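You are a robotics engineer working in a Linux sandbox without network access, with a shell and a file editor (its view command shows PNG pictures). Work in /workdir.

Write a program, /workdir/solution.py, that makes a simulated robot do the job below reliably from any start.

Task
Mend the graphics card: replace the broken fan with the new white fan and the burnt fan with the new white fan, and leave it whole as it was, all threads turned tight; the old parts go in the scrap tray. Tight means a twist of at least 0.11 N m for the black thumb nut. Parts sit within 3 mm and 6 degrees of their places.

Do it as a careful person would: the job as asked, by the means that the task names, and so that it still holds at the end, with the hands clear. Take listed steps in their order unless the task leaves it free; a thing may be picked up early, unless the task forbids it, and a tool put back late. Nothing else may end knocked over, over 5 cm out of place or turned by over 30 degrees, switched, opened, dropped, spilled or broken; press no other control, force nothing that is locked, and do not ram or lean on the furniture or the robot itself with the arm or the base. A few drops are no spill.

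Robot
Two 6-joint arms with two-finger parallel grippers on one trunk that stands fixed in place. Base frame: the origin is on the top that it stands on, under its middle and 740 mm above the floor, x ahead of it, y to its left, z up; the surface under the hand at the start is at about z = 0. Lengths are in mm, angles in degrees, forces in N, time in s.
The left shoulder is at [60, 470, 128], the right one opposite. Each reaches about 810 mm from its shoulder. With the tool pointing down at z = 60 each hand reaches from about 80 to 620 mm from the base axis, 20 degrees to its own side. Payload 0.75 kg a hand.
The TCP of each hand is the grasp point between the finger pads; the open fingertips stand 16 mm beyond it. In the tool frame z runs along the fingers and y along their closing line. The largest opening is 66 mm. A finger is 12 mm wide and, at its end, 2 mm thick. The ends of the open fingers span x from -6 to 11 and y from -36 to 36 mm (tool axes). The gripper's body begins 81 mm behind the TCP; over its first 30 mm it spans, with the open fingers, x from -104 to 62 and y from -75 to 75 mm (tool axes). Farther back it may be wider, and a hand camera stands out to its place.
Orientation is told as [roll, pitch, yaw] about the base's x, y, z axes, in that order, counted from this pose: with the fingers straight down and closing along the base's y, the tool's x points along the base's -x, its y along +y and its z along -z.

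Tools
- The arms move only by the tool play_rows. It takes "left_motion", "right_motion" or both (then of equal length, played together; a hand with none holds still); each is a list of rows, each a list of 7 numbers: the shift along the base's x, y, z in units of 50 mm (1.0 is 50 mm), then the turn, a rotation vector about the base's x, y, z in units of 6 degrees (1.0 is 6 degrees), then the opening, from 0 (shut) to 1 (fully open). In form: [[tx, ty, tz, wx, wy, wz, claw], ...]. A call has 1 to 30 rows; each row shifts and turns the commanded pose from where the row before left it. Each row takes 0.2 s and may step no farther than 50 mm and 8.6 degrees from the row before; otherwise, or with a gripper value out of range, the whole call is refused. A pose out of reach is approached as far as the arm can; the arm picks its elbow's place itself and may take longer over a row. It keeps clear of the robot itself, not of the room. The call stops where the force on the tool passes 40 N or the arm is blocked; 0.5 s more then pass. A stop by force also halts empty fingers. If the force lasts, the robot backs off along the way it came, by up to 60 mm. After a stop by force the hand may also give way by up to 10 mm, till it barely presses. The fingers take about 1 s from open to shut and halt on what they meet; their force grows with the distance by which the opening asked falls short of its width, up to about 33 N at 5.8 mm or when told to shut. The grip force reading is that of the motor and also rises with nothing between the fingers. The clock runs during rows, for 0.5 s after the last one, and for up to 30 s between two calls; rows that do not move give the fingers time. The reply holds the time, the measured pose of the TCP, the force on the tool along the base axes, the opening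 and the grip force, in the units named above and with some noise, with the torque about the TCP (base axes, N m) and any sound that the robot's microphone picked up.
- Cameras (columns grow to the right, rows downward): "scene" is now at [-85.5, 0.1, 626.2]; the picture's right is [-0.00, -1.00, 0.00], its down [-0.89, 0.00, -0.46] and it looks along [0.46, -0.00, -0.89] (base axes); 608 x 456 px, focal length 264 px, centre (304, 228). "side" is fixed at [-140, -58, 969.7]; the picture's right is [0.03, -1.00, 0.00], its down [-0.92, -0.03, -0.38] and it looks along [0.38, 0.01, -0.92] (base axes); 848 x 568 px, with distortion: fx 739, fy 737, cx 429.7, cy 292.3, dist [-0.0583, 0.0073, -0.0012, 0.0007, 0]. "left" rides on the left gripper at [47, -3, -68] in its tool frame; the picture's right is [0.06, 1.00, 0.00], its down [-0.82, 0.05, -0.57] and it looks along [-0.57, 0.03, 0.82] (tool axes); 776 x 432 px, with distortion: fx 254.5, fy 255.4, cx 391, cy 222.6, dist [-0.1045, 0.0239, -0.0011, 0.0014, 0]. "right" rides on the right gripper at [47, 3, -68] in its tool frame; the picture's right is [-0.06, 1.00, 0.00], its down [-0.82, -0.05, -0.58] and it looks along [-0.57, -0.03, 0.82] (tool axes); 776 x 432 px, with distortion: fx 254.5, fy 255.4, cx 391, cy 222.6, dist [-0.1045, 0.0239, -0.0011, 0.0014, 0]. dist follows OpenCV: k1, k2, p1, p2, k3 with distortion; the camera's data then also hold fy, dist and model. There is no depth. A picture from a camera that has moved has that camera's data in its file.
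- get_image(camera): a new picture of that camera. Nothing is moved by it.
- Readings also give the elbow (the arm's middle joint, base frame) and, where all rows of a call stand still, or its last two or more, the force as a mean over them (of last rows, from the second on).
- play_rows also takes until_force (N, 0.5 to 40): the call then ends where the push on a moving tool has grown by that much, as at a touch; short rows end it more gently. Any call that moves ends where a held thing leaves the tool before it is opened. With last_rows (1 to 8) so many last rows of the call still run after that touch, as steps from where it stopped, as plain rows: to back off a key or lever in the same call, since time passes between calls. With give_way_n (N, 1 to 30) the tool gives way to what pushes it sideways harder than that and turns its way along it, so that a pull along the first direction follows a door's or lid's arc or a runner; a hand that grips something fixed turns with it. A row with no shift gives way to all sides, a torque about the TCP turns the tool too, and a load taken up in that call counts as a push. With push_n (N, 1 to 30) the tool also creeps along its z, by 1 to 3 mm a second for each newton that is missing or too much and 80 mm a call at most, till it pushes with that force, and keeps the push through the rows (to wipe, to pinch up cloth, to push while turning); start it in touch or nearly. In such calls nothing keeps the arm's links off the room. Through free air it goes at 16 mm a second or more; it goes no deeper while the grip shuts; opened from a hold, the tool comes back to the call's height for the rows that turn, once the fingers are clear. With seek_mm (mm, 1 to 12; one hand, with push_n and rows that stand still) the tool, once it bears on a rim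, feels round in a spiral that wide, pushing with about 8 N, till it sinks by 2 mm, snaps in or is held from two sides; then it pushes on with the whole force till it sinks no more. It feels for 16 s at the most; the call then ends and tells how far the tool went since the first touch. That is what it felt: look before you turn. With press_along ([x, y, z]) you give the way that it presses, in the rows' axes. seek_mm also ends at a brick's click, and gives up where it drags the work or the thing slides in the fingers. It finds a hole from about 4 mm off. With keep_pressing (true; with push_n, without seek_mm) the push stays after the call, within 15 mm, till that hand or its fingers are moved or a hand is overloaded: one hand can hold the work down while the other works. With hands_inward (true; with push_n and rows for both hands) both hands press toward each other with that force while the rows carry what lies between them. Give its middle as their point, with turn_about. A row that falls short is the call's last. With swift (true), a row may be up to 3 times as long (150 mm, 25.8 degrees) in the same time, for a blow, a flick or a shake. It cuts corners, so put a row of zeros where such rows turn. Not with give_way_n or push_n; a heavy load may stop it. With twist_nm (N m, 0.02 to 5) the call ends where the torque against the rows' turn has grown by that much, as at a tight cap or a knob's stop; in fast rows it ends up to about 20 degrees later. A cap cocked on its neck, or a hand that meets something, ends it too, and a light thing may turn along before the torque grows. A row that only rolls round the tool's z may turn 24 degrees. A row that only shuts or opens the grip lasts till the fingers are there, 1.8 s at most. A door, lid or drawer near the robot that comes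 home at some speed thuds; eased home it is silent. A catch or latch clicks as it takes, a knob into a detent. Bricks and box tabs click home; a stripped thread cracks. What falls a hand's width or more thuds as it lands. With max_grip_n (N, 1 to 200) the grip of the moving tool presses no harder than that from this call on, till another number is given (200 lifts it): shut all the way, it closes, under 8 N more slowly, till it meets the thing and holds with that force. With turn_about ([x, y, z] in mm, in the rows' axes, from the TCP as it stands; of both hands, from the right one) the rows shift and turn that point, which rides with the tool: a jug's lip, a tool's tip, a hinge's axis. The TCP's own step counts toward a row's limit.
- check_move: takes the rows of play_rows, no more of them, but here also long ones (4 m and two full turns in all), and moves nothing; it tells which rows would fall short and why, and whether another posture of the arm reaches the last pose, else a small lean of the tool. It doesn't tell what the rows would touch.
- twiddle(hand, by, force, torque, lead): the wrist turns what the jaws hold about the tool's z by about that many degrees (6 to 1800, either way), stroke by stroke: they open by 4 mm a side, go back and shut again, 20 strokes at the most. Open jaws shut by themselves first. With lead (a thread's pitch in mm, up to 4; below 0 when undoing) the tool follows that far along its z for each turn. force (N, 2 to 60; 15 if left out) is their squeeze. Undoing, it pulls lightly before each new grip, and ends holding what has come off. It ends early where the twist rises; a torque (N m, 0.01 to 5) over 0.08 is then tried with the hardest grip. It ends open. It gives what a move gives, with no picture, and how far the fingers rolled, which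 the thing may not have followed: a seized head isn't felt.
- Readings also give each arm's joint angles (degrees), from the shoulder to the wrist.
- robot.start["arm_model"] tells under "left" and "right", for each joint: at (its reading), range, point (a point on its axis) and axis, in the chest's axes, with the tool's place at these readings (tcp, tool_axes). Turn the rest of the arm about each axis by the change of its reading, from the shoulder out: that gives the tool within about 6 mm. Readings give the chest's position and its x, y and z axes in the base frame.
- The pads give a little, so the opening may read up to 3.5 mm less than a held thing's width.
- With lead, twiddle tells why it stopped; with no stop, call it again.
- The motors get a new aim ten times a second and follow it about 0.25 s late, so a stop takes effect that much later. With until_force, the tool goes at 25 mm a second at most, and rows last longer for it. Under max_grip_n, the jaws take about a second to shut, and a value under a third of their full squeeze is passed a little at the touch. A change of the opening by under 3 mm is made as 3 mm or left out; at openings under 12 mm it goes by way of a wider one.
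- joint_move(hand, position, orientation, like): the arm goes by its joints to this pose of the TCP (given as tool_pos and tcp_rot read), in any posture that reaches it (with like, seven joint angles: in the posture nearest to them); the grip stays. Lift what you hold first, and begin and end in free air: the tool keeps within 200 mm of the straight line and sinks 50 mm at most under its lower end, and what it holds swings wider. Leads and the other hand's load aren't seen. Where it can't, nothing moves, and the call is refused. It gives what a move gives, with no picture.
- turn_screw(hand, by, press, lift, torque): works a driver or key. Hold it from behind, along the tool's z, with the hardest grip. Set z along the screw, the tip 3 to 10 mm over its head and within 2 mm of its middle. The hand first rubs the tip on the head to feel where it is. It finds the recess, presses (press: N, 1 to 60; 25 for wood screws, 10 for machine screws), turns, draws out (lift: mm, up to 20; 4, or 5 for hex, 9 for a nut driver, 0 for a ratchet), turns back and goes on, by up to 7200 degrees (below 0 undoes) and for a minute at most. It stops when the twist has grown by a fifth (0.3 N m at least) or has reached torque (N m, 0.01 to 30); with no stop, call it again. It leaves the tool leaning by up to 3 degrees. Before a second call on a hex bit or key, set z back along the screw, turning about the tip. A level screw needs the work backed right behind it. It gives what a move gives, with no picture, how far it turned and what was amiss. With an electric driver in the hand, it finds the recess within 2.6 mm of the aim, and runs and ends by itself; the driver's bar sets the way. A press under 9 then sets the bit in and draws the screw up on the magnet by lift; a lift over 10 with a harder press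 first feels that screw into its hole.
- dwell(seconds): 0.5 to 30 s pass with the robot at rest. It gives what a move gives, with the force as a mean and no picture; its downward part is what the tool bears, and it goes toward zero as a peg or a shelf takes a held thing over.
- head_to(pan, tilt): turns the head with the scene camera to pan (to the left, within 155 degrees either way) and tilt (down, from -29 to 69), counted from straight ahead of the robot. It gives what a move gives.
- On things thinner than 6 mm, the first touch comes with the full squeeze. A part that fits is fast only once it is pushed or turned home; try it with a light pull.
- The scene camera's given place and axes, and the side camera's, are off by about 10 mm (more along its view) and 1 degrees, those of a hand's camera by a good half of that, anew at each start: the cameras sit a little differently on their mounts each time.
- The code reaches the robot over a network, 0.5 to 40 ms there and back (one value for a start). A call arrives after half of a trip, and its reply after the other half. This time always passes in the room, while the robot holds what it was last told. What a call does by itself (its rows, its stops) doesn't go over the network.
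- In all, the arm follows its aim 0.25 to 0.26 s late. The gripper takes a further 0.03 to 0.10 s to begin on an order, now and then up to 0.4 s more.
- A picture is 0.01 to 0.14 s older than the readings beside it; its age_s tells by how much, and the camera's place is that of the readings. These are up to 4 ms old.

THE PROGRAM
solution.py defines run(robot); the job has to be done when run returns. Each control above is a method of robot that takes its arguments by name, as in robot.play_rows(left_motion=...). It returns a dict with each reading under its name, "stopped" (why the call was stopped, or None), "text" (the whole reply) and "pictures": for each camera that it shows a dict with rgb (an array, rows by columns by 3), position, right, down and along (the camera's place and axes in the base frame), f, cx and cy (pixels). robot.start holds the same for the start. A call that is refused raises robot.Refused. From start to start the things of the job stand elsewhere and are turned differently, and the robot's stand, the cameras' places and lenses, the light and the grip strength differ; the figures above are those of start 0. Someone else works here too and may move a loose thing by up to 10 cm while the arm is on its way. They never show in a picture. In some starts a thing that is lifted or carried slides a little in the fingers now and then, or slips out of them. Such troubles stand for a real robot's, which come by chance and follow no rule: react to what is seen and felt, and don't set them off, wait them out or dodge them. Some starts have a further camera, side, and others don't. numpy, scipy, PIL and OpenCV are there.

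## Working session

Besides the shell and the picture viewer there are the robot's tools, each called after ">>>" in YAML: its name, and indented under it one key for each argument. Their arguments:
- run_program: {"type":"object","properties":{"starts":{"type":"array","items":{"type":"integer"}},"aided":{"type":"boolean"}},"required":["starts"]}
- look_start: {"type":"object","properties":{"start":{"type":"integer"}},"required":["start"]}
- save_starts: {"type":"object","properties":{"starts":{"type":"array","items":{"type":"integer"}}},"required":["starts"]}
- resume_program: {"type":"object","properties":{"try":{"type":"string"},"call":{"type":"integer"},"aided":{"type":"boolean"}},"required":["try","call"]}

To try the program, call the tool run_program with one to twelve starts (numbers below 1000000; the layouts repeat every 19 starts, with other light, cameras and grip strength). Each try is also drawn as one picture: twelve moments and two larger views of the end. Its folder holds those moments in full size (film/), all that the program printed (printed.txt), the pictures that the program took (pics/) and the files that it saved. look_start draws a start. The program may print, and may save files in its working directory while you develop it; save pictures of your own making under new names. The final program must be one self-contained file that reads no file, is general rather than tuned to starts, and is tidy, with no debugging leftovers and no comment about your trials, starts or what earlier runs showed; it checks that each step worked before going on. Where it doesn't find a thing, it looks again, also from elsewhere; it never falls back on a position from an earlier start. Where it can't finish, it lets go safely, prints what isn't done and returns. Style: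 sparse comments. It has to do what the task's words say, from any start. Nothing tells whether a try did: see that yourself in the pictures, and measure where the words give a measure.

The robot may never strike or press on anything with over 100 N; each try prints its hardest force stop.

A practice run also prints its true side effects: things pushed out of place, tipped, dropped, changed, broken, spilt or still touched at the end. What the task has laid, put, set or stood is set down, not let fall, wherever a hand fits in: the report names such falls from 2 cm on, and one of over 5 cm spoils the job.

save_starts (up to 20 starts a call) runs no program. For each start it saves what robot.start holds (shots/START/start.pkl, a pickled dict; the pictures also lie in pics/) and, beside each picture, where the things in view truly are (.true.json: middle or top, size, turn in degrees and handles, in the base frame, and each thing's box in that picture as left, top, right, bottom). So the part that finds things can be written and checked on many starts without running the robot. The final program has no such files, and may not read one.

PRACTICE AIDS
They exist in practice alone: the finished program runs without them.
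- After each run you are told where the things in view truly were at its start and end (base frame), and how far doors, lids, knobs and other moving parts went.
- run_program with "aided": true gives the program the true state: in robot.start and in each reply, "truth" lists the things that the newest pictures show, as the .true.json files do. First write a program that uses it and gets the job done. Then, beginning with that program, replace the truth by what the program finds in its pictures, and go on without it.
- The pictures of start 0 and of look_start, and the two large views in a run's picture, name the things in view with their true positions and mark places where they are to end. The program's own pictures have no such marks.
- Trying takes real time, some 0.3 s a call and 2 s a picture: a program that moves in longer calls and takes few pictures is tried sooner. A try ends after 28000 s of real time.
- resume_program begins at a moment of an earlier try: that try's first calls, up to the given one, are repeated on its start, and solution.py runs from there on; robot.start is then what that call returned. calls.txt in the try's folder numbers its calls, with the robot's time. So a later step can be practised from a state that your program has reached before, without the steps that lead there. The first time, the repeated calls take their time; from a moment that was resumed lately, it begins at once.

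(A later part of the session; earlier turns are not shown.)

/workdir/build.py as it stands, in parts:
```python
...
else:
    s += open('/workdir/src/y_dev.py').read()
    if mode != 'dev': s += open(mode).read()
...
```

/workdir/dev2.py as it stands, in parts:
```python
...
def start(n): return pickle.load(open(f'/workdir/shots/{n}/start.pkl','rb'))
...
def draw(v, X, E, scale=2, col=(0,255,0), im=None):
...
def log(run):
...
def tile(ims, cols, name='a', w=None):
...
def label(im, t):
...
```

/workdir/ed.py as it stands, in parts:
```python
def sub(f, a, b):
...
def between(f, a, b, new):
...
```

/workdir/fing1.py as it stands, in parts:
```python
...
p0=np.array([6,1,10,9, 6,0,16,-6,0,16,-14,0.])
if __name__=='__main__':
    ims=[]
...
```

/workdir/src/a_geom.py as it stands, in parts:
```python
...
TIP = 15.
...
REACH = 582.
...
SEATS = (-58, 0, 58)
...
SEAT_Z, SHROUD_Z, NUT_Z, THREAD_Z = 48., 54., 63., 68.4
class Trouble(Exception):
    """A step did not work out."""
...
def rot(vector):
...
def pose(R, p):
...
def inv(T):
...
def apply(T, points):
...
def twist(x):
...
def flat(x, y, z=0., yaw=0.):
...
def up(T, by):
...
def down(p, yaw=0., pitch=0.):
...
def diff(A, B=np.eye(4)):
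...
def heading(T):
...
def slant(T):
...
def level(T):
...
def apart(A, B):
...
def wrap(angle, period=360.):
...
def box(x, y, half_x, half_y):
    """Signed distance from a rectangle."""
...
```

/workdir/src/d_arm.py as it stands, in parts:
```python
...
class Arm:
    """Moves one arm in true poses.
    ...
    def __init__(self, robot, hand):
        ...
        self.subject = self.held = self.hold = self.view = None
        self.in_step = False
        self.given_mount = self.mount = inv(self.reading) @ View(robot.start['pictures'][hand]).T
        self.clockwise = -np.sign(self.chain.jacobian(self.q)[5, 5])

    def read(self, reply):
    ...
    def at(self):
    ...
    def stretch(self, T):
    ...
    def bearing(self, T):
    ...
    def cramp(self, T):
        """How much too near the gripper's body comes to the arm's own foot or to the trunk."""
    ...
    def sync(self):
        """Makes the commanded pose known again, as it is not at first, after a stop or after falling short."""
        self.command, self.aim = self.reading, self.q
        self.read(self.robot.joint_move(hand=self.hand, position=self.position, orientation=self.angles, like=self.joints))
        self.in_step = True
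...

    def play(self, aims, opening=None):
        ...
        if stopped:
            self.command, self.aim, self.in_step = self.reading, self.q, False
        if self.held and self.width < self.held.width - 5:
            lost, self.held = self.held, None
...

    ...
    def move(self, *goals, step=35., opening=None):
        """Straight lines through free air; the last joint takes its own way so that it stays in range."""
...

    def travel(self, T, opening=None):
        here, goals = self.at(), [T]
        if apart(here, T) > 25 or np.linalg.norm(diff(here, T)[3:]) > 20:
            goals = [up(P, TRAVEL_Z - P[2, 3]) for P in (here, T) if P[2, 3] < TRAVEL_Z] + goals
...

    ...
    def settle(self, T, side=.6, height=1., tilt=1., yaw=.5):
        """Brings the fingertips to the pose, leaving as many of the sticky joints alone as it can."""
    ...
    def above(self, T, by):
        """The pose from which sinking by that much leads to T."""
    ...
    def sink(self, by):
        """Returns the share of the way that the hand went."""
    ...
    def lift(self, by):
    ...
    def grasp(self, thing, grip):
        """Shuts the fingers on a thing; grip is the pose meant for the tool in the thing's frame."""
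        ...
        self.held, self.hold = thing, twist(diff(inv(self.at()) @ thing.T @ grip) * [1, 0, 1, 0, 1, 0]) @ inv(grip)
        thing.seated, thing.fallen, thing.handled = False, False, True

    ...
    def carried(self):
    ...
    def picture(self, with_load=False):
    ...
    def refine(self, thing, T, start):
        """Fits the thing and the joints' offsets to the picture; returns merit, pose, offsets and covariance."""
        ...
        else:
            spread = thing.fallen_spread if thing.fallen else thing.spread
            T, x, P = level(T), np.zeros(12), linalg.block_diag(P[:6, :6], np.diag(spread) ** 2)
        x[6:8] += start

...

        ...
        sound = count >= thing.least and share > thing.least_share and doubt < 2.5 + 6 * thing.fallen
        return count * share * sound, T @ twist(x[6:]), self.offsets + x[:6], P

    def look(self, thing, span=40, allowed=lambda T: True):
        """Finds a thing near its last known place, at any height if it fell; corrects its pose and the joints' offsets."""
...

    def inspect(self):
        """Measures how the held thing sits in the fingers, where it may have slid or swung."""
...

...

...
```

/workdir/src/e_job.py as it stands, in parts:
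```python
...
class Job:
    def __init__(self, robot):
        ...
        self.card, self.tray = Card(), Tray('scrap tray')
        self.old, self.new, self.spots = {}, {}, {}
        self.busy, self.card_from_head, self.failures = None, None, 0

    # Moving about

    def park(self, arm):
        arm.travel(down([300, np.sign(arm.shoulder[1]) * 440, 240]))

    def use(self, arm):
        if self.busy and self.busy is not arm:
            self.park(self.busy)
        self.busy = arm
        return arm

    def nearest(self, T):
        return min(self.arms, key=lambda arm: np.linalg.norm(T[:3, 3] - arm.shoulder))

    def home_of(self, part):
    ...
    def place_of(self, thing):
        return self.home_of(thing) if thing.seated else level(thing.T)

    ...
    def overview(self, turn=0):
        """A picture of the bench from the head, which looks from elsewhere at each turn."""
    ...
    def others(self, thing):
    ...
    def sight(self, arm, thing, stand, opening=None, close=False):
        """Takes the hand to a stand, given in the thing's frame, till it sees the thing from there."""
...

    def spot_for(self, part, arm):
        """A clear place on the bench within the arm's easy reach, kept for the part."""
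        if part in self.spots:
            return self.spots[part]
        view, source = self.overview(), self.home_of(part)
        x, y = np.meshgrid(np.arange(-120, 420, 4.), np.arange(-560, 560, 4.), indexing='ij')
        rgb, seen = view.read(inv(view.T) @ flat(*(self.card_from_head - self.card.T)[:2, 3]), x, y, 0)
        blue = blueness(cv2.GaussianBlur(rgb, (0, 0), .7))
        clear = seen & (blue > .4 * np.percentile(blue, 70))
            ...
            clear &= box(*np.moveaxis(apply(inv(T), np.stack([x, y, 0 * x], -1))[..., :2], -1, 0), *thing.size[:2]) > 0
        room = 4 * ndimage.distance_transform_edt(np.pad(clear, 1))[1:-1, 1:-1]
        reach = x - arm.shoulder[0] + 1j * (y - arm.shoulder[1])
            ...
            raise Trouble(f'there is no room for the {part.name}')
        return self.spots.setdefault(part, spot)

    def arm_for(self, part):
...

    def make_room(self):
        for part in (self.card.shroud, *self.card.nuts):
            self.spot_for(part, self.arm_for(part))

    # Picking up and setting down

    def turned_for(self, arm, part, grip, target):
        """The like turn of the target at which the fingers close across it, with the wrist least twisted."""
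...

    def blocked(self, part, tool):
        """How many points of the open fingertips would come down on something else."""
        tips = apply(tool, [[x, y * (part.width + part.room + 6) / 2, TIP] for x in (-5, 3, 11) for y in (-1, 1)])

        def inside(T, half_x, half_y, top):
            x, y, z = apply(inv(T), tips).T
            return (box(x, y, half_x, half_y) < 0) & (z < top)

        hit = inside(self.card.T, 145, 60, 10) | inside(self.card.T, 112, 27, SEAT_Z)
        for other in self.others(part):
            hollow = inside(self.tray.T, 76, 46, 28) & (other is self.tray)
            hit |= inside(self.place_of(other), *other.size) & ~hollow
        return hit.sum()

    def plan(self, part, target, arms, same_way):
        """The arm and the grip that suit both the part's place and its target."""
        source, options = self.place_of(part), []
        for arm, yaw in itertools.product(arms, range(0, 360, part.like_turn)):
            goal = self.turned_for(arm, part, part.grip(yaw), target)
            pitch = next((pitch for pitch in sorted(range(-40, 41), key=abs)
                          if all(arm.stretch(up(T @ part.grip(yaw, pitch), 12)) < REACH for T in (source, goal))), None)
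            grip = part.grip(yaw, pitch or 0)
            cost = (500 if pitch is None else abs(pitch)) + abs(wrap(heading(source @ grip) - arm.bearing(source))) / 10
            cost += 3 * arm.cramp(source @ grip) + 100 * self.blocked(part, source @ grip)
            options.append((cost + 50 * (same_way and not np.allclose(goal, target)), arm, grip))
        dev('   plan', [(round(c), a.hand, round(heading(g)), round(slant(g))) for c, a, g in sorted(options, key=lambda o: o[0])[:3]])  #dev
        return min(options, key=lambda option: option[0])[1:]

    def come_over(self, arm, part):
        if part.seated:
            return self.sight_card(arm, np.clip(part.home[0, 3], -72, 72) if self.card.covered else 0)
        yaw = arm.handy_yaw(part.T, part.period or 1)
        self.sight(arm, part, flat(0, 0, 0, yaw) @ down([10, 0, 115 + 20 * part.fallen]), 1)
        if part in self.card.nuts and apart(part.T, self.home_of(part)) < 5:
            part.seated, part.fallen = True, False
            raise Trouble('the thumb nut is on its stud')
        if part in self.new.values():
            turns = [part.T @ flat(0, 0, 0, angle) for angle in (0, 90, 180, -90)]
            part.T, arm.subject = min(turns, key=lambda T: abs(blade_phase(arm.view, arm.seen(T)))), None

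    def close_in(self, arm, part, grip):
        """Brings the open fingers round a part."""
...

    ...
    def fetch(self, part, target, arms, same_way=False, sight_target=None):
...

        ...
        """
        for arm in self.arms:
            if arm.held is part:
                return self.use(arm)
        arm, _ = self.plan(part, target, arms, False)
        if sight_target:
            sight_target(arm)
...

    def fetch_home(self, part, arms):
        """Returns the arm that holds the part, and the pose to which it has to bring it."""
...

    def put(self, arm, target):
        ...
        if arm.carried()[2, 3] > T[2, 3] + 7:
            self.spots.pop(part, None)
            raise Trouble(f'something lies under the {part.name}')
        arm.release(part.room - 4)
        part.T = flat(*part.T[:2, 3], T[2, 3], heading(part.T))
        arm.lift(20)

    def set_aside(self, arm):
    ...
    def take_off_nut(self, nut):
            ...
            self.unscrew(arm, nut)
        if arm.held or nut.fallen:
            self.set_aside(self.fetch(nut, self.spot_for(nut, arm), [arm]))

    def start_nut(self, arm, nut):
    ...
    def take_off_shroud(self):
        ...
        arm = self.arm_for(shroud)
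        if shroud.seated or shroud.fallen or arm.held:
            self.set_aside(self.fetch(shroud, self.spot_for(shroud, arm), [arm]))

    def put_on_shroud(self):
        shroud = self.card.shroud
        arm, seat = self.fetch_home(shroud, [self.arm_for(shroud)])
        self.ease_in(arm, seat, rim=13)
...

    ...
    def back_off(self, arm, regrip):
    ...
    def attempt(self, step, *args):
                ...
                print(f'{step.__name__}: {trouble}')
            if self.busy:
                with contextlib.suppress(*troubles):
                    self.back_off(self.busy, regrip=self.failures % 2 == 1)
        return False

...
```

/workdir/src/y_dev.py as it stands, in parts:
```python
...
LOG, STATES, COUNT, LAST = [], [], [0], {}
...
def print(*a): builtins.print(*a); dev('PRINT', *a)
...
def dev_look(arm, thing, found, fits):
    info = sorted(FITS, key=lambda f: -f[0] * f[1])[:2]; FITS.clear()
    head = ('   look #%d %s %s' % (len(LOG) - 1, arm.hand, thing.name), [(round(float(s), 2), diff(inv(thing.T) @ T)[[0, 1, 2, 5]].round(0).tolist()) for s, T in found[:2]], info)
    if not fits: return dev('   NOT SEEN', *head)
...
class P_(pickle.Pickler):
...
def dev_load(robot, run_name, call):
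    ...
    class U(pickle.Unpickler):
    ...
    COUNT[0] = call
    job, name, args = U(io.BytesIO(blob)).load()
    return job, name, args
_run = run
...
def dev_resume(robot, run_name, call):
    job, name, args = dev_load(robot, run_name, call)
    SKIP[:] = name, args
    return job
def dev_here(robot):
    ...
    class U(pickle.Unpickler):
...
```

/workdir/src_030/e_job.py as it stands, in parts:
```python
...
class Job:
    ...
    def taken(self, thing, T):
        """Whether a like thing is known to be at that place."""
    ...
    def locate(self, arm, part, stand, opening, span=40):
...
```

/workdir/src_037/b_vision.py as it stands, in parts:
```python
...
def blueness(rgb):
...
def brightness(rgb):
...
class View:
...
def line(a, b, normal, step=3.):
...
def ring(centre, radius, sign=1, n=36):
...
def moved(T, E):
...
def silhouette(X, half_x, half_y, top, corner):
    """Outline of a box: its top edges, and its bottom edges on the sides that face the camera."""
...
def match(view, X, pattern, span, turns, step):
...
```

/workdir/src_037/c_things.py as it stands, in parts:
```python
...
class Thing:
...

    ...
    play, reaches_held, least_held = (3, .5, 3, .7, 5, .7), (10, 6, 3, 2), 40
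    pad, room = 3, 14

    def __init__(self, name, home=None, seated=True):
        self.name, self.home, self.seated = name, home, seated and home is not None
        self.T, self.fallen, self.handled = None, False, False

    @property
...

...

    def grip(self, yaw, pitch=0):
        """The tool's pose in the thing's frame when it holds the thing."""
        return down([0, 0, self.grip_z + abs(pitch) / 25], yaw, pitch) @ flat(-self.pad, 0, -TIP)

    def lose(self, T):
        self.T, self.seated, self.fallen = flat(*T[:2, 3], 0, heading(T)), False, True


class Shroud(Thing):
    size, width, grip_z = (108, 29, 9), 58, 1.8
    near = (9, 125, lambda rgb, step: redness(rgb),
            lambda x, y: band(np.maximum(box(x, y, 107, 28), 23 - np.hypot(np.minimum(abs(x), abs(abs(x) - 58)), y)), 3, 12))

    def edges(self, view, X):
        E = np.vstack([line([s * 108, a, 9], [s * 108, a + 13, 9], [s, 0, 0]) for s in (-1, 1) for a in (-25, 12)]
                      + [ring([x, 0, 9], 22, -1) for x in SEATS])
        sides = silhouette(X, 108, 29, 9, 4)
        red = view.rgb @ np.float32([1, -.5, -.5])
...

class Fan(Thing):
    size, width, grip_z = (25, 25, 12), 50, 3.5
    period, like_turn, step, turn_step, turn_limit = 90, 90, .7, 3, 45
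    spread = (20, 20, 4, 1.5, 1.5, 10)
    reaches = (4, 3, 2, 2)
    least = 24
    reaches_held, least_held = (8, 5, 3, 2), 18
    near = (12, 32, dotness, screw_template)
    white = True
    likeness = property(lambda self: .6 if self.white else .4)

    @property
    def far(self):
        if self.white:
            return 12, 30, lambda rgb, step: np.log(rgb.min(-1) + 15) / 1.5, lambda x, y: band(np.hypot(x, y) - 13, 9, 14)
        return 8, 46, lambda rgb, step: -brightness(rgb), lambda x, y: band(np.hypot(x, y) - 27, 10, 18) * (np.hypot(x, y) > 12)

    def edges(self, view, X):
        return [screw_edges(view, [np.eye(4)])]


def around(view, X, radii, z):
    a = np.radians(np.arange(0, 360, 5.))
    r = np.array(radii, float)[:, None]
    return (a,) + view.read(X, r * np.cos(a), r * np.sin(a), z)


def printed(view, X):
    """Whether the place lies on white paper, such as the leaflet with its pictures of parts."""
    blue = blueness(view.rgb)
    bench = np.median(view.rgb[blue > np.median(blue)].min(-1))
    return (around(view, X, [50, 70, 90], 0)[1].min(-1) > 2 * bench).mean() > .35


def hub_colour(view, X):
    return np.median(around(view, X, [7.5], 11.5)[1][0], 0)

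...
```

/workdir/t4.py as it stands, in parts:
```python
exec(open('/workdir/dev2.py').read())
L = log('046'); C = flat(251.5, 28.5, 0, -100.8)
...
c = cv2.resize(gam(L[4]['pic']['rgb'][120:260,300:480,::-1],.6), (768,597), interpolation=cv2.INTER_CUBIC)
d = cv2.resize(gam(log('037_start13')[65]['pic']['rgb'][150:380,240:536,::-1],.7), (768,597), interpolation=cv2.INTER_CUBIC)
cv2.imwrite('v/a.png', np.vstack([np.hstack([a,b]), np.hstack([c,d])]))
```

```bash
cd /workdir && cat > t1.py <<'EOF'
exec(open('ed.py').read())
# things
sub('c_things.py', '''    pad, room = 3, 14
''', '''    pad, room, shifts, trust = 3, 14, [0], 1
''')
sub('c_things.py', '''        self.T, self.fallen, self.handled = None, False, False
''', '''        self.T, self.fallen, self.overturned, self.handled, self.failed_grips = None, False, False, False, []
''')
sub('c_things.py', '''    def grip(self, yaw, pitch=0):
        """The tool's pose in the thing's frame when it holds the thing."""
        return down([0, 0, self.grip_z + abs(pitch) / 25], yaw, pitch) @ flat(-self.pad, 0, -TIP)
''', '''    def grip(self, yaw, pitch=0, shift=0):
        """The tool's pose in the thing's frame when it holds the thing."""
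        return flat(0, 0, 0, yaw) @ down([shift, 0, self.grip_z + abs(pitch) / 25], 0, pitch) @ flat(-self.pad, 0, -TIP)
''')
sub('c_things.py', '''        self.T, self.seated, self.fallen = flat(*T[:2, 3], 0, heading(T)), False, True
''', '''        self.T, self.seated, self.fallen = flat(*T[:2, 3], 0, heading(T)), False, True

    def landings(self):
        """Rounds of guesses at a fallen thing's height and tilt: flat, then propped up; or aloft in the other hand."""
        if slant(self.T) > 60:
            return [[self.T @ flat(0, 0, z) for z in (-12, 0, 12)]]
        tilts = [rot(angle * axis) for angle in (14, 28) for axis in ring(0, 1, n=8)[:, :3]]
        return [[pose(R, [*self.T[:2, 3], z]) @ flat(0, 0, 0, heading(self.T)) for R in turns for z in heights]
                for turns, heights in (([np.eye(3)], range(0, 76, 12)), (tilts, (4, 14, 54, 66)))]
''')
sub('c_things.py', '''    size, width, grip_z = (108, 29, 9), 58, 1.8
''', '''    size, width, grip_z, shifts = (108, 29, 9), 58, 1.8, [0, -30, 30, -60, 60, -90, 90]
''')
sub('c_things.py', '''        E = np.vstack([line([s * 108, a, 9], [s * 108, a + 13, 9], [s, 0, 0]) for s in (-1, 1) for a in (-25, 12)]
                      + [ring([x, 0, 9], 22, -1) for x in SEATS])
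''', '''        z = 2.5 if self.overturned else 9
        E = np.vstack([line([s * 108, a, z], [s * 108, a + 13, z], [s, 0, 0]) for s in (-1, 1) for a in (-25, 12)]
                      + [ring([x, 0, z], 22, -1) for x in SEATS])
''')
between('c_things.py', 'class Fan(Thing):', 'def around(', '''class Fan(Thing):
    """Seen by the four screws in its top or, when overturned, by its outline and struts."""
    size, width, grip_z, shifts = (25, 25, 12), 50, 3.5, [0, -14, 14]
    period, like_turn, turn_limit = 90, 90, 45
    spread = (20, 20, 4, 1.5, 1.5, 10)
    least = 24
    reaches_held, least_held = (8, 5, 3, 2), 18
    white = True
    likeness = property(lambda self: .6 if self.white else .4)
    step = property(lambda self: 1.5 if self.overturned else .7)
    turn_step = property(lambda self: 6 if self.overturned else 3)
    reaches = property(lambda self: (8, 6, 4, 3, 2, 2) if self.overturned else (4, 3, 2, 2))
    trust = property(lambda self: .2 if self.overturned else 1)

    @property
    def near(self):
        if not self.overturned:
            return 12, 32, dotness, screw_template
        return (12, 46, lambda rgb, step: -brightness(rgb),
                lambda x, y: band(box(x, y, 24, 24), 4, 9) * (np.hypot(x, y) > 22) - self.white * (np.hypot(x, y) < 19))

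    @property
    def far(self):
        if self.white:
            return 12, 30, lambda rgb, step: np.log(rgb.min(-1) + 15) / 1.5, lambda x, y: band(np.hypot(x, y) - 13, 9, 14)
        return 8, 46, lambda rgb, step: -brightness(rgb), lambda x, y: band(np.hypot(x, y) - 27, 10, 18) * (np.hypot(x, y) > 12)

    def edges(self, view, X):
        if not self.overturned:
            return [screw_edges(view, [np.eye(4)])]
        strut = np.vstack([line([2.5, s * 1.5, 12], [17.5, s * 1.5, 12], [0, s, 0], 2.5) for s in (-1, 1)])
        struts = [moved(flat(0, 0, 0, angle), strut) for angle in range(0, 360, 90)] * self.white
        return [(-40 * brightness(view.rgb), np.vstack([silhouette(X, *self.size, 2), *struts]))]


''')
# arm
between('d_arm.py', '    def look(', '    def inspect(', '''    def locate(self, thing, places, span, limit, allowed):
        found = [(score, T @ D) for T in places
                 for score, D in match(self.view, self.seen(T), thing.near, span, thing.turns(limit), thing.step)]
        found = sorted((item for item in found if item[0] > .45 and allowed(item[1])), key=lambda item: -item[0])
        fits = [self.refine(thing, T, start) for _, T in found[:2 + min(len(places), 12)] for start in thing.starts]
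        fits = [result for result in fits if result[0] and allowed(result[1])]
        dev_look(self, thing, found, fits)  #dev
        return [(*result, thing.overturned) for result in fits]

    def look(self, thing, span=40, allowed=lambda T: True):
        """Finds a thing near its last known place, lying anyhow if it fell; corrects its pose and the joints' offsets."""
        self.view, rounds, faces, limit = self.picture(), [[thing.T]], [thing.overturned], thing.turn_limit
        if thing.fallen and thing is not self.subject:
            rounds, faces, span, limit = thing.landings(), [not thing.overturned] + faces, span + 30, 90
        for places in rounds:
            fits = []
            for thing.overturned in faces:
                fits += self.locate(thing, places, span, limit, allowed)
            if fits:
                _, thing.T, self.offsets, self.P, thing.overturned = max(fits, key=lambda result: result[0])
                self.subject, self.q_seen = thing, self.q
                return True
        return False

''')
sub('d_arm.py', '''            spread = thing.fallen_spread if thing.fallen else thing.spread
            T, x, P = level(T), np.zeros(12), linalg.block_diag(P[:6, :6], np.diag(spread) ** 2)
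''', '''            T, spread = (T, thing.fallen_spread) if thing.fallen else (level(T), thing.spread)
            x, P = np.zeros(12), linalg.block_diag(P[:6, :6], np.diag(spread) ** 2)
''')
sub('d_arm.py', "return count * share * sound, T", "return count * share * sound * thing.trust, T")
sub('d_arm.py', "thing.seated, thing.fallen, thing.handled = False, False, True", "thing.seated, thing.handled, thing.failed_grips = False, True, []")
sub('d_arm.py', '''        self.command, self.aim = self.reading, self.q
        self.read(self.robot.joint_move''', '''        self.command, self.aim, self.in_step = self.reading, self.q, False
        self.read(self.robot.joint_move''')
sub('d_arm.py', "        self.in_step = False\n        self.given", "        self.in_step, self.busy = False, False\n        self.given")
sub('d_arm.py', '''    def travel(self, T, opening=None):
        here, goals = self.at(), [T]
''', '''    def swing(self, T, opening=None):
        """For turning the hand from down to level and back, where the forearm rolls a long way."""
        here = self.at()
        d = diff(T, here)
        self.move(*[pose(rot(d[3:] * s) @ here[:3, :3], here[:3, 3] + d[:3] * s) for s in np.arange(1, 15) / 14], opening=opening)

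    def beside_middle(self):
        side = np.sign(self.shoulder[1])
        return down([MEETING[0], side * 200, MEETING[2]], -90 * side)

    def travel(self, T, opening=None):
        if slant(self.at()) > 55:
            self.move(self.at() @ flat(0, 0, -35), step=12)
            self.swing(self.beside_middle())
        here, goals = self.at(), [T]
''')
sub('a_geom.py', 'SEATS =', 'MEETING = (200, 0, 250)\nSEATS =')
# job
sub('e_job.py', '''        self.old, self.new, self.spots = {}, {}, {}
        self.busy, self.card_from_head, self.failures = None, None, 0
''', '''        self.old, self.new, self.spots, self.taken = {}, {}, {}, []
        self.card_from_head, self.clear, self.failures = None, None, 0
''')
between('e_job.py', '    def park(', '    def nearest', '''    def park(self, arm):
        arm.travel(down([300, np.sign(arm.shoulder[1]) * 440, 240]))
        arm.busy = False

    def use(self, arm):
        for other in self.arms:
            if other.busy and other is not arm:
                self.park(other)
            other.busy = other is arm
        return arm

''')
sub('e_job.py', "return self.home_of(thing) if thing.seated else level(thing.T)", "return self.home_of(thing) if thing.seated else thing.T if slant(thing.T) > 5 else level(thing.T)")
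between('e_job.py', '    def spot_for(', "        room = 4 *", '''    def spot_for(self, part, arm):
        """A clear place on the bench within the arm's easy reach, kept for the part."""
        if (part, arm) in self.spots:
            return self.spots[part, arm]
        (x, y), source, clear = BENCH, self.place_of(part), self.clear.copy()
        for thing, T in self.taken + [(other, self.place_of(other)) for other in self.others(part)]:
            clear &= box(*np.moveaxis(apply(inv(level(T)), np.stack([x, y, 0 * x], -1))[..., :2], -1, 0), *thing.size[:2]) > 0
''')
sub('e_job.py', "        return self.spots.setdefault(part, spot)", "        self.taken.append((part, spot))\n        return self.spots.setdefault((part, arm), spot)")
sub('e_job.py', '''    def make_room(self):
''', '''    def make_room(self):
        view = self.overview(self.failures)
        rgb, seen = view.read(inv(view.T) @ flat(*(self.card_from_head - self.card.T)[:2, 3]), *BENCH, 0)
        blue = blueness(cv2.GaussianBlur(rgb, (0, 0), .7))
        self.clear, self.spots, self.taken = seen & (blue > .4 * np.percentile(blue, 70)), {}, [(self.card, self.card.T)]
''')
sub('a_geom.py', 'SEATS =', "BENCH = np.mgrid[-120:420:4., -560:560:4.]\nSEATS =")
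between('e_job.py', '    def blocked(', '    def come_over', '''    def blocked(self, part, tool):
        """How many points of the open hand would run into something else."""
        half = min(33, (part.width + part.room) / 2)
        points = apply(tool, [[x, side * y, z] for side in (-1, 1) for xs, y, z in (
            ((-5, 3, 11), half + 3, TIP), ((-12, 15), half + 14, -15), ((-20, 18), half + 24, -36),
            ((-104, -20, 62), 75, -81), ((-104, 62), 25, -81)) for x in xs])

        def inside(T, half_x, half_y, top):
            x, y, z = apply(inv(T), points).T
            return (box(x, y, half_x, half_y) < 0) & (z < top)

        hit = points[:, 2] < -2
        for size in ((145, 60, 10), (135, 27, 26), (110, 32, SEAT_Z)):
            hit |= inside(self.card.T, *size)
        for other in self.others(part):
            hollow = inside(self.tray.T, 76, 46, 28) & (other is self.tray)
            hit |= inside(self.place_of(other), *other.size) & ~hollow
        return hit.sum()

    def hindrance(self, arm, part, tool):
        failed = sum(apart(tool, T) < 10 and abs(wrap(heading(tool) - heading(T), 180)) < 20 for T in part.failed_grips)
        return 3 * arm.cramp(tool) + 100 * self.blocked(part, tool) + 120 * failed

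    def plan(self, part, source, target, arms, same_way=False):
        """The cost, the arm and the grip that best suit both the part's place and its target."""
        options = []
        for arm, yaw, shift in itertools.product(arms, range(0, 360, part.like_turn), part.shifts if part.fallen else [0]):
            goal = self.turned_for(arm, part, part.grip(yaw), target)
            for pitch in range(-39, 40, 3):
                grip = part.grip(yaw, pitch, shift)
                cost = (abs(pitch) + slant(source @ grip)) / 2 + abs(wrap(heading(source @ grip) - arm.bearing(source))) / 10
                cost += 5 * sum(max(0, arm.stretch(up(T @ grip, 12)) - REACH) for T in (source, goal))
                options.append((cost + abs(shift) / 3 + 50 * (same_way and not np.allclose(goal, target)), arm, grip))
        best = np.inf, None, None
        for cost, arm, grip in sorted(options, key=lambda option: option[0]):
            if cost < best[0]:
                best = min(best, (cost + self.hindrance(arm, part, source @ grip), arm, grip), key=lambda option: option[0])
        dev('   plan', round(best[0]), best[1].hand, 'yaw', round(heading(best[2])), 'pitch', round(slant(best[2])), best[2][:2, 3].round())  #dev
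        return best

''')
sub('e_job.py', "        if part in self.new.values():\n", "        if part in self.new.values() and not part.fallen:\n")
between('e_job.py', '    def close_in(', '    def fetch_home', '''    def enclose(self, arm, part, place, grip):
        """Brings the open fingers round a part, along its own vertical."""
        hover, goal = part.size[2] - part.grip_z + 6, place @ grip
        if slant(place):
            arm.settle(place @ up(grip, hover), side=1, height=2)
            arm.move(goal, step=4)
        else:
            arm.settle(arm.above(goal, hover), side=1, height=2)
            if arm.sink(hover) < .6:
                raise Trouble(f'the fingers meet something beside the {part.name}')
        arm.settle(goal)

    def take(self, arm, part, grip):
        stand, opening = up(grip, part.size[2] - part.grip_z + 18), min(1, (part.width + part.room) / 66)
        if part.seated:
            self.sight(arm, self.card, part.home @ stand, opening, close=True)
            part.T = self.home_of(part)
        else:
            part.failed_grips.append(self.place_of(part) @ grip)
            self.sight(arm, part, inv(level(part.T)) @ self.place_of(part) @ stand, opening, close=True)
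        self.enclose(arm, part, self.place_of(part), grip)
        arm.grasp(part, grip)
        arm.lift(20)

    def holder(self, part):
        return next((self.use(arm) for arm in self.arms if arm.held is part), None)

    def draw_clear(self, arm, shroud):
        """Shut fingers in one of its holes draw the shroud to where it can be gripped."""
        place, options = self.place_of(shroud), []
        for x, y in ((0, 30), (0, -30), (60, 0), (-60, 0), (50, 25), (50, -25), (-50, 25), (-50, -25)):
            goal = level(shroud.T) @ flat(x, y, -shroud.T[2, 3])
            outline = apply(inv(self.card.T) @ goal, [[x, y, 0] for x in range(-108, 109, 27) for y in (-27, 27)])
            overlap = np.maximum(0, -box(*outline.T[:2], *self.card.size[:2])).sum()
            options.append((self.plan(shroud, goal, goal, [arm])[0] + 3 * overlap + np.hypot(x, y) / 10, goal))
        goal = min(options, key=lambda option: option[0])[1]
        way = (goal - place)[:3, 3] * [1, 1, 0]
        pull = flat(*way * (1 + 17 / np.linalg.norm(way)))
        hooks = [flat(*apply(place, [x, 0, 2]), heading(place) + yaw) @ shroud.grip(0) for x in SEATS for yaw in (0, 180)]
        hook = min(hooks, key=lambda T: 3 * (arm.cramp(T) + arm.cramp(pull @ T)) + max(0, arm.stretch(T) - REACH)
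                   + apart(T, place) / 4 + abs(wrap(heading(T) - arm.bearing(T))) / 10)
        dev('   draw', way, diff(inv(place) @ hook))  #dev
        arm.travel(up(hook, 25), opening=0)
        arm.settle(hook, side=3, height=1.5, tilt=3, yaw=5)
        arm.move(up(pull @ hook, -hook[2, 3] + TIP + 4), step=8)
        shroud.lose(goal)
        arm.subject = None
        arm.lift(30)

    def turn_over(self, giver):
        """The hands meet level above the bench, where the other one takes the part by its top."""
        part, taker = giver.held, next(arm for arm in self.arms if arm is not giver)
        side, had = np.sign(giver.shoulder[1]), inv(giver.hold)
        yaw = round(heading(had) / part.like_turn) * part.like_turn
        giver.travel(giver.beside_middle())
        giver.inspect()
        giver.swing(down(MEETING, -90 * side, -90) @ inv(part.grip(yaw)) @ inv(giver.hold))
        part.T, part.overturned = giver.carried() @ twist([0, 0, part.size[2], 180, 0, 0]), False
        crossed = part is not self.card.shroud
        facing_it = down(MEETING, 90 * side, -90) @ flat(0, 0, 0, 90 * side * crossed)
        along = had[0, 3] - np.copysign(35, had[0, 3])
        grip = min((flat(along * (not crossed), 0) @ part.grip(yaw) for yaw in range(0, 360, part.like_turn)),
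                   key=lambda grip: np.linalg.norm(diff(part.T @ grip, facing_it)[3:]))
        taker.busy, taker.subject = True, None
        try:
            taker.travel(taker.beside_middle(), opening=min(1, (part.width + part.room) / 66))
            for back in (60, 30):
                taker.swing(part.T @ up(grip, back))
                if not taker.look(part, 0 if back > 30 else 12):
                    raise Trouble(f'the other hand does not see the {part.name}')
                if part.overturned:
                    return giver
            self.enclose(taker, part, part.T, grip)
            taker.grasp(part, grip)
        finally:
            if not taker.held:
                part.overturned = not part.overturned
                self.use(giver)
        giver.held = None
        giver.grip(1)
        return self.use(taker)

    def recover(self, part):
        """Lays a fallen part on a clear place, the right way up unless it is scrap."""
        arm = self.holder(part)
        if not arm:
            self.come_over(self.nearest(part.T), part)
            cost, arm, _ = self.plan(part, self.place_of(part), self.place_of(part), self.arms)
            if not arm.busy:
                self.come_over(arm, part)
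            if cost > 100 and part is self.card.shroud:
                self.draw_clear(arm, part)
                self.come_over(arm, part)
            self.take(arm, part, self.plan(part, self.place_of(part), self.spot_for(part, arm), [arm])[2])
        if part.overturned and part not in self.old.values():
            arm = self.turn_over(arm)
        self.set_aside(arm)

    def fetch(self, part, target, arms, same_way=False, sight_target=None):
        """Picks a part up unless it is held already; returns the arm that holds it.

        A load blocks the hand's camera, so the target is sighted first and the offsets found there are kept.
        """
        if part.fallen:
            self.recover(part)
        if self.holder(part):
            return self.holder(part)
        _, arm, _ = self.plan(part, self.place_of(part), target, arms)
        if sight_target:
            sight_target(arm)
        offsets = arm.offsets
        self.come_over(arm, part)
        self.take(arm, part, self.plan(part, self.place_of(part), target, [arm], same_way)[2])
        if sight_target:
            arm.offsets = offsets
        return arm

''')
sub('e_job.py', "self.spots.pop(part, None)", "self.spots.pop((part, arm), None)")
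sub('e_job.py', '''        part.T = flat(*part.T[:2, 3], T[2, 3], heading(part.T))
''', '''        part.T = flat(*part.T[:2, 3], T[2, 3], heading(part.T))
        part.fallen = part.overturned and part not in self.old.values()
''')
sub('e_job.py', '''        if arm.held or nut.fallen:
            self.set_aside(self.fetch(nut, self.spot_for(nut, arm), [arm]))
''', '''        if arm.held or nut.fallen:
            self.recover(nut)
''')
sub('e_job.py', '''        if shroud.seated or shroud.fallen or arm.held:
            self.set_aside(self.fetch(shroud, self.spot_for(shroud, arm), [arm]))
''', '''        if shroud.seated:
            self.fetch(shroud, self.spot_for(shroud, arm), [arm])
        if arm.held or shroud.fallen:
            self.recover(shroud)
''')
sub('e_job.py', "self.fetch_home(shroud, [self.arm_for(shroud)])", "self.fetch_home(shroud, self.arms)")
sub('e_job.py', '''            if self.busy:
                with contextlib.suppress(*troubles):
                    self.back_off(self.busy, regrip=self.failures % 2 == 1)
''', '''            for arm in self.arms:
                with contextlib.suppress(*troubles):
                    if arm.busy:
                        self.back_off(arm, regrip=self.failures % 2 == 1)
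''')
# dev
sub('y_dev.py', "head = ('   look #%d %s %s' % (len(LOG) - 1, arm.hand, thing.name)", "head = ('   look #%d %s %s' % (len(LOG) - 1, arm.hand, thing.name + ' OVER' * thing.overturned)")
EOF
python3 t1.py && cat >> src/y_dev.py <<'EOF'
def dev_upgrade(job):
    if hasattr(job, 'clear'): return job
    for t in [job.card, job.tray, *job.card.parts]: t.overturned, t.failed_grips = False, []
    for a in job.arms: a.busy = a is job.busy
    job.failures = 0; spots = job.spots
    view = View(pickle.load(open('/workdir/shots/%d/start.pkl' % job.dev_start, 'rb'))['pictures']['scene'])
    rgb, seen = view.read(inv(view.T) @ flat(*(job.card_from_head - job.card.T)[:2, 3]), *BENCH, 0)
    blue = blueness(cv2.GaussianBlur(rgb, (0, 0), .7))
    job.clear, job.taken = seen & (blue > .4 * np.percentile(blue, 70)), [(job.card, job.card.T), *spots.items()]
    job.spots = {(p, job.arm_for(p)): T for p, T in spots.items()}
    return job
EOF
python3 - <<'EOF'
exec(open('/workdir/ed.py').read())
sub('y_dev.py', "    job, name, args = U(io.BytesIO(blob)).load()\n    return job, name, args", "    job, name, args = U(io.BytesIO(blob)).load(); job.dev_start = int(d.split('start')[-1])\n    return dev_upgrade(job), name, args")
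sub('y_dev.py', "SKIP[:] = name, args\n                return job", "SKIP[:] = name, args; job.dev_start = int(f.split('start')[-1].split('/')[0])\n                return dev_upgrade(job)")
EOF
cat > t5.py <<'EOF'
exec(open('/workdir/dev2.py').read())
import sys
def dev(*a): print(*a)
FITS=[]
def dev_look(arm, thing, found, fits):
    info = sorted(FITS, key=lambda f: -f[0] * f[1])[:3]; FITS.clear()
    print('   ', 'OVER' if thing.overturned else 'UP  ', [round(float(s),2) for s,_ in found[:3]], info, [np.r_[T[:3,3],heading(T),slant(T)].round(1) for _,T,_,_ in sorted(fits,key=lambda r:-r[0])[:1]])
class R: pass
def offline(run, i, thing, T, n=0, span=40):
    L = log(run) if isinstance(run,str) else run; e = L[i]
    r = R(); r.start = start(n); arm = Arm(r, e['h']); arm.q = e['q']; arm.q_seen=e['q']; arm.offsets = e['off']; arm.mount = e['M']; arm.width = e['w']
    arm.P[:6,:6] = np.eye(6)*.04; arm.snap = lambda: View(e['pic'])
    if slant(T) > 60: thing.T, thing.fallen = T, True
    else: thing.lose(T)
    t=time.time(); ok = arm.look(thing, span); print(i, ok, thing.overturned, round(time.time()-t,1), 's')
    X = arm.seen(thing.T); return label(draw(arm.view, X, np.vstack([E for _,E in thing.edges(arm.view, X)]), 1), i)
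if __name__ == '__main__':
    ims=[]; L=log('046')
    for i in (2,3,4): ims.append(offline(L, i, Fan('f'), flat(215,240,0,10), 11))
    f=Fan('f'); f.white=False; ims.append(offline(L, 2, f, flat(215,240,0,10), 11))
    L=log('037_start13')
    for i in (60,61,62,63,64): ims.append(offline(L, i, Shroud('s'), flat(265,73,0,-80), 13))
    for i in (71,72): ims.append(offline(L, i, Shroud('s'), flat(325,448,0,-80), 13))
    L=log('045'); ims.append(offline(L, 11, Shroud('s'), flat(120,136,0,-80), 11))
    tile(ims,3)
EOF
python3 t5.py
```

```text
    OVER [0.98, 0.93, 0.7] [(106, 0.98, 0.4), (106, 0.98, 0.4), (106, 0.98, 0.4)] [array([239.3, 217.8,  -0.5,  13.3,   0.8])]
    UP   [] [] []
2 True True 0.9 s
    OVER [0.96, 0.88, 0.53] [(106, 0.98, 0.3), (106, 0.98, 0.3), (106, 0.98, 0.3)] [array([239.3, 217.2,   0.5,  13.3,   1. ])]
    UP   [] [] []
3 True True 0.9 s
    OVER [0.92, 0.76] [(94, 0.87, 0.3), (94, 0.87, 0.3)] [array([239.3, 217.6,   0.6,  13.4,   0.6])]
    UP   [] [] []
4 True True 0.8 s
    OVER [0.96, 0.94, 0.76] [(60, 1.0, 0.5), (60, 1.0, 0.5), (60, 1.0, 0.5)] [array([239.2, 218. ,  -0.1,  13.4,   1.9])]
    UP   [] [] []
2 True True 1.2 s
    OVER [0.88, 0.82, 0.64] [(135, 0.91, 0.3), (132, 0.89, 0.3), (126, 0.83, 0.3)] [array([265.3,  72.8,   4. , -80.7,   7.4])]
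    UP   [0.88, 0.82, 0.64] [(138, 0.93, 0.2), (136, 0.93, 0.2), (126, 0.83, 0.3)] [array([265.2,  72.9,   4.1, -80.7,   8.5])]
60 True False 6.2 s
    OVER [0.88, 0.77, 0.56] [(127, 0.84, 0.3), (126, 0.82, 0.3), (126, 0.82, 0.3)] [array([266.4,  72.9,  -1.2, -80.8,   1.3])]
    UP   [0.88, 0.77, 0.56] [(144, 0.92, 0.2), (142, 0.92, 0.2), (141, 0.9, 0.2)] [array([265.9,  72.8,   1.9, -80.8,   9. ])]
61 True False 6.0 s
    OVER [0.87, 0.8, 0.55] [(131, 0.83, 0.3), (131, 0.83, 0.3), (122, 0.78, 0.2)] [array([269.8,  76.4,   3.3, -80.8,  21.6])]
    UP   [0.87, 0.8, 0.55] [(128, 0.83, 0.2), (118, 0.76, 0.2), (117, 0.75, 0.2)] [array([270.7,  76.5,  -5.5, -80.2,   3.2])]
62 True True 6.0 s
    OVER [0.88, 0.83, 0.62] [(126, 0.82, 0.3), (124, 0.79, 0.3), (122, 0.78, 0.3)] [array([268.8,  76.5,   2. , -80. ,   2.2])]
    UP   [0.88, 0.83, 0.62] [(143, 0.93, 0.2), (142, 0.92, 0.2), (142, 0.92, 0.2)] [array([267.9,  76.8,   3.3, -80. ,   9.3])]
63 True False 6.1 s
    OVER [0.8, 0.52] [(144, 0.99, 0.1), (115, 0.79, 0.2)] [array([262.3,  67.7,   6.2, -81. ,  20. ])]
    UP   [0.8, 0.52] [(127, 0.86, 0.1), (127, 0.86, 0.1)] [array([261.8,  68. ,   2. , -80.9,  10.9])]
64 True True 6.0 s
    OVER [0.91, 0.76, 0.52] [(148, 0.96, 0.2), (146, 0.96, 0.2), (146, 0.95, 0.2)] [array([325.3, 453.1,   2.3, -44.2,   8.3])]
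    UP   [0.91, 0.76, 0.52] [(150, 1.0, 0.2), (150, 1.0, 0.2), (150, 1.0, 0.2)] [array([324.5, 453.8,  -1.4, -44.1,   0.7])]
71 True False 5.9 s
    OVER [0.87] [(118, 0.79, 0.1)] [array([323.1, 452.2,  -0.5, -44.3,   9.7])]
    UP   [0.87] [(141, 1.0, 0.1)] [array([322.5, 452.8,  -2.4, -44.4,   0.8])]
72 True False 5.7 s
    OVER [0.91, 0.6] [(128, 0.8, 0.2), (128, 0.8, 0.2)] [array([120.6, 134.8,   1.7, -90.7,   9.2])]
    UP   [0.91, 0.6] [(152, 1.0, 0.1), (152, 1.0, 0.1)] [array([120.9, 136.1,   0.1, -90.7,   0.3])]
11 True False 5.7 s
```

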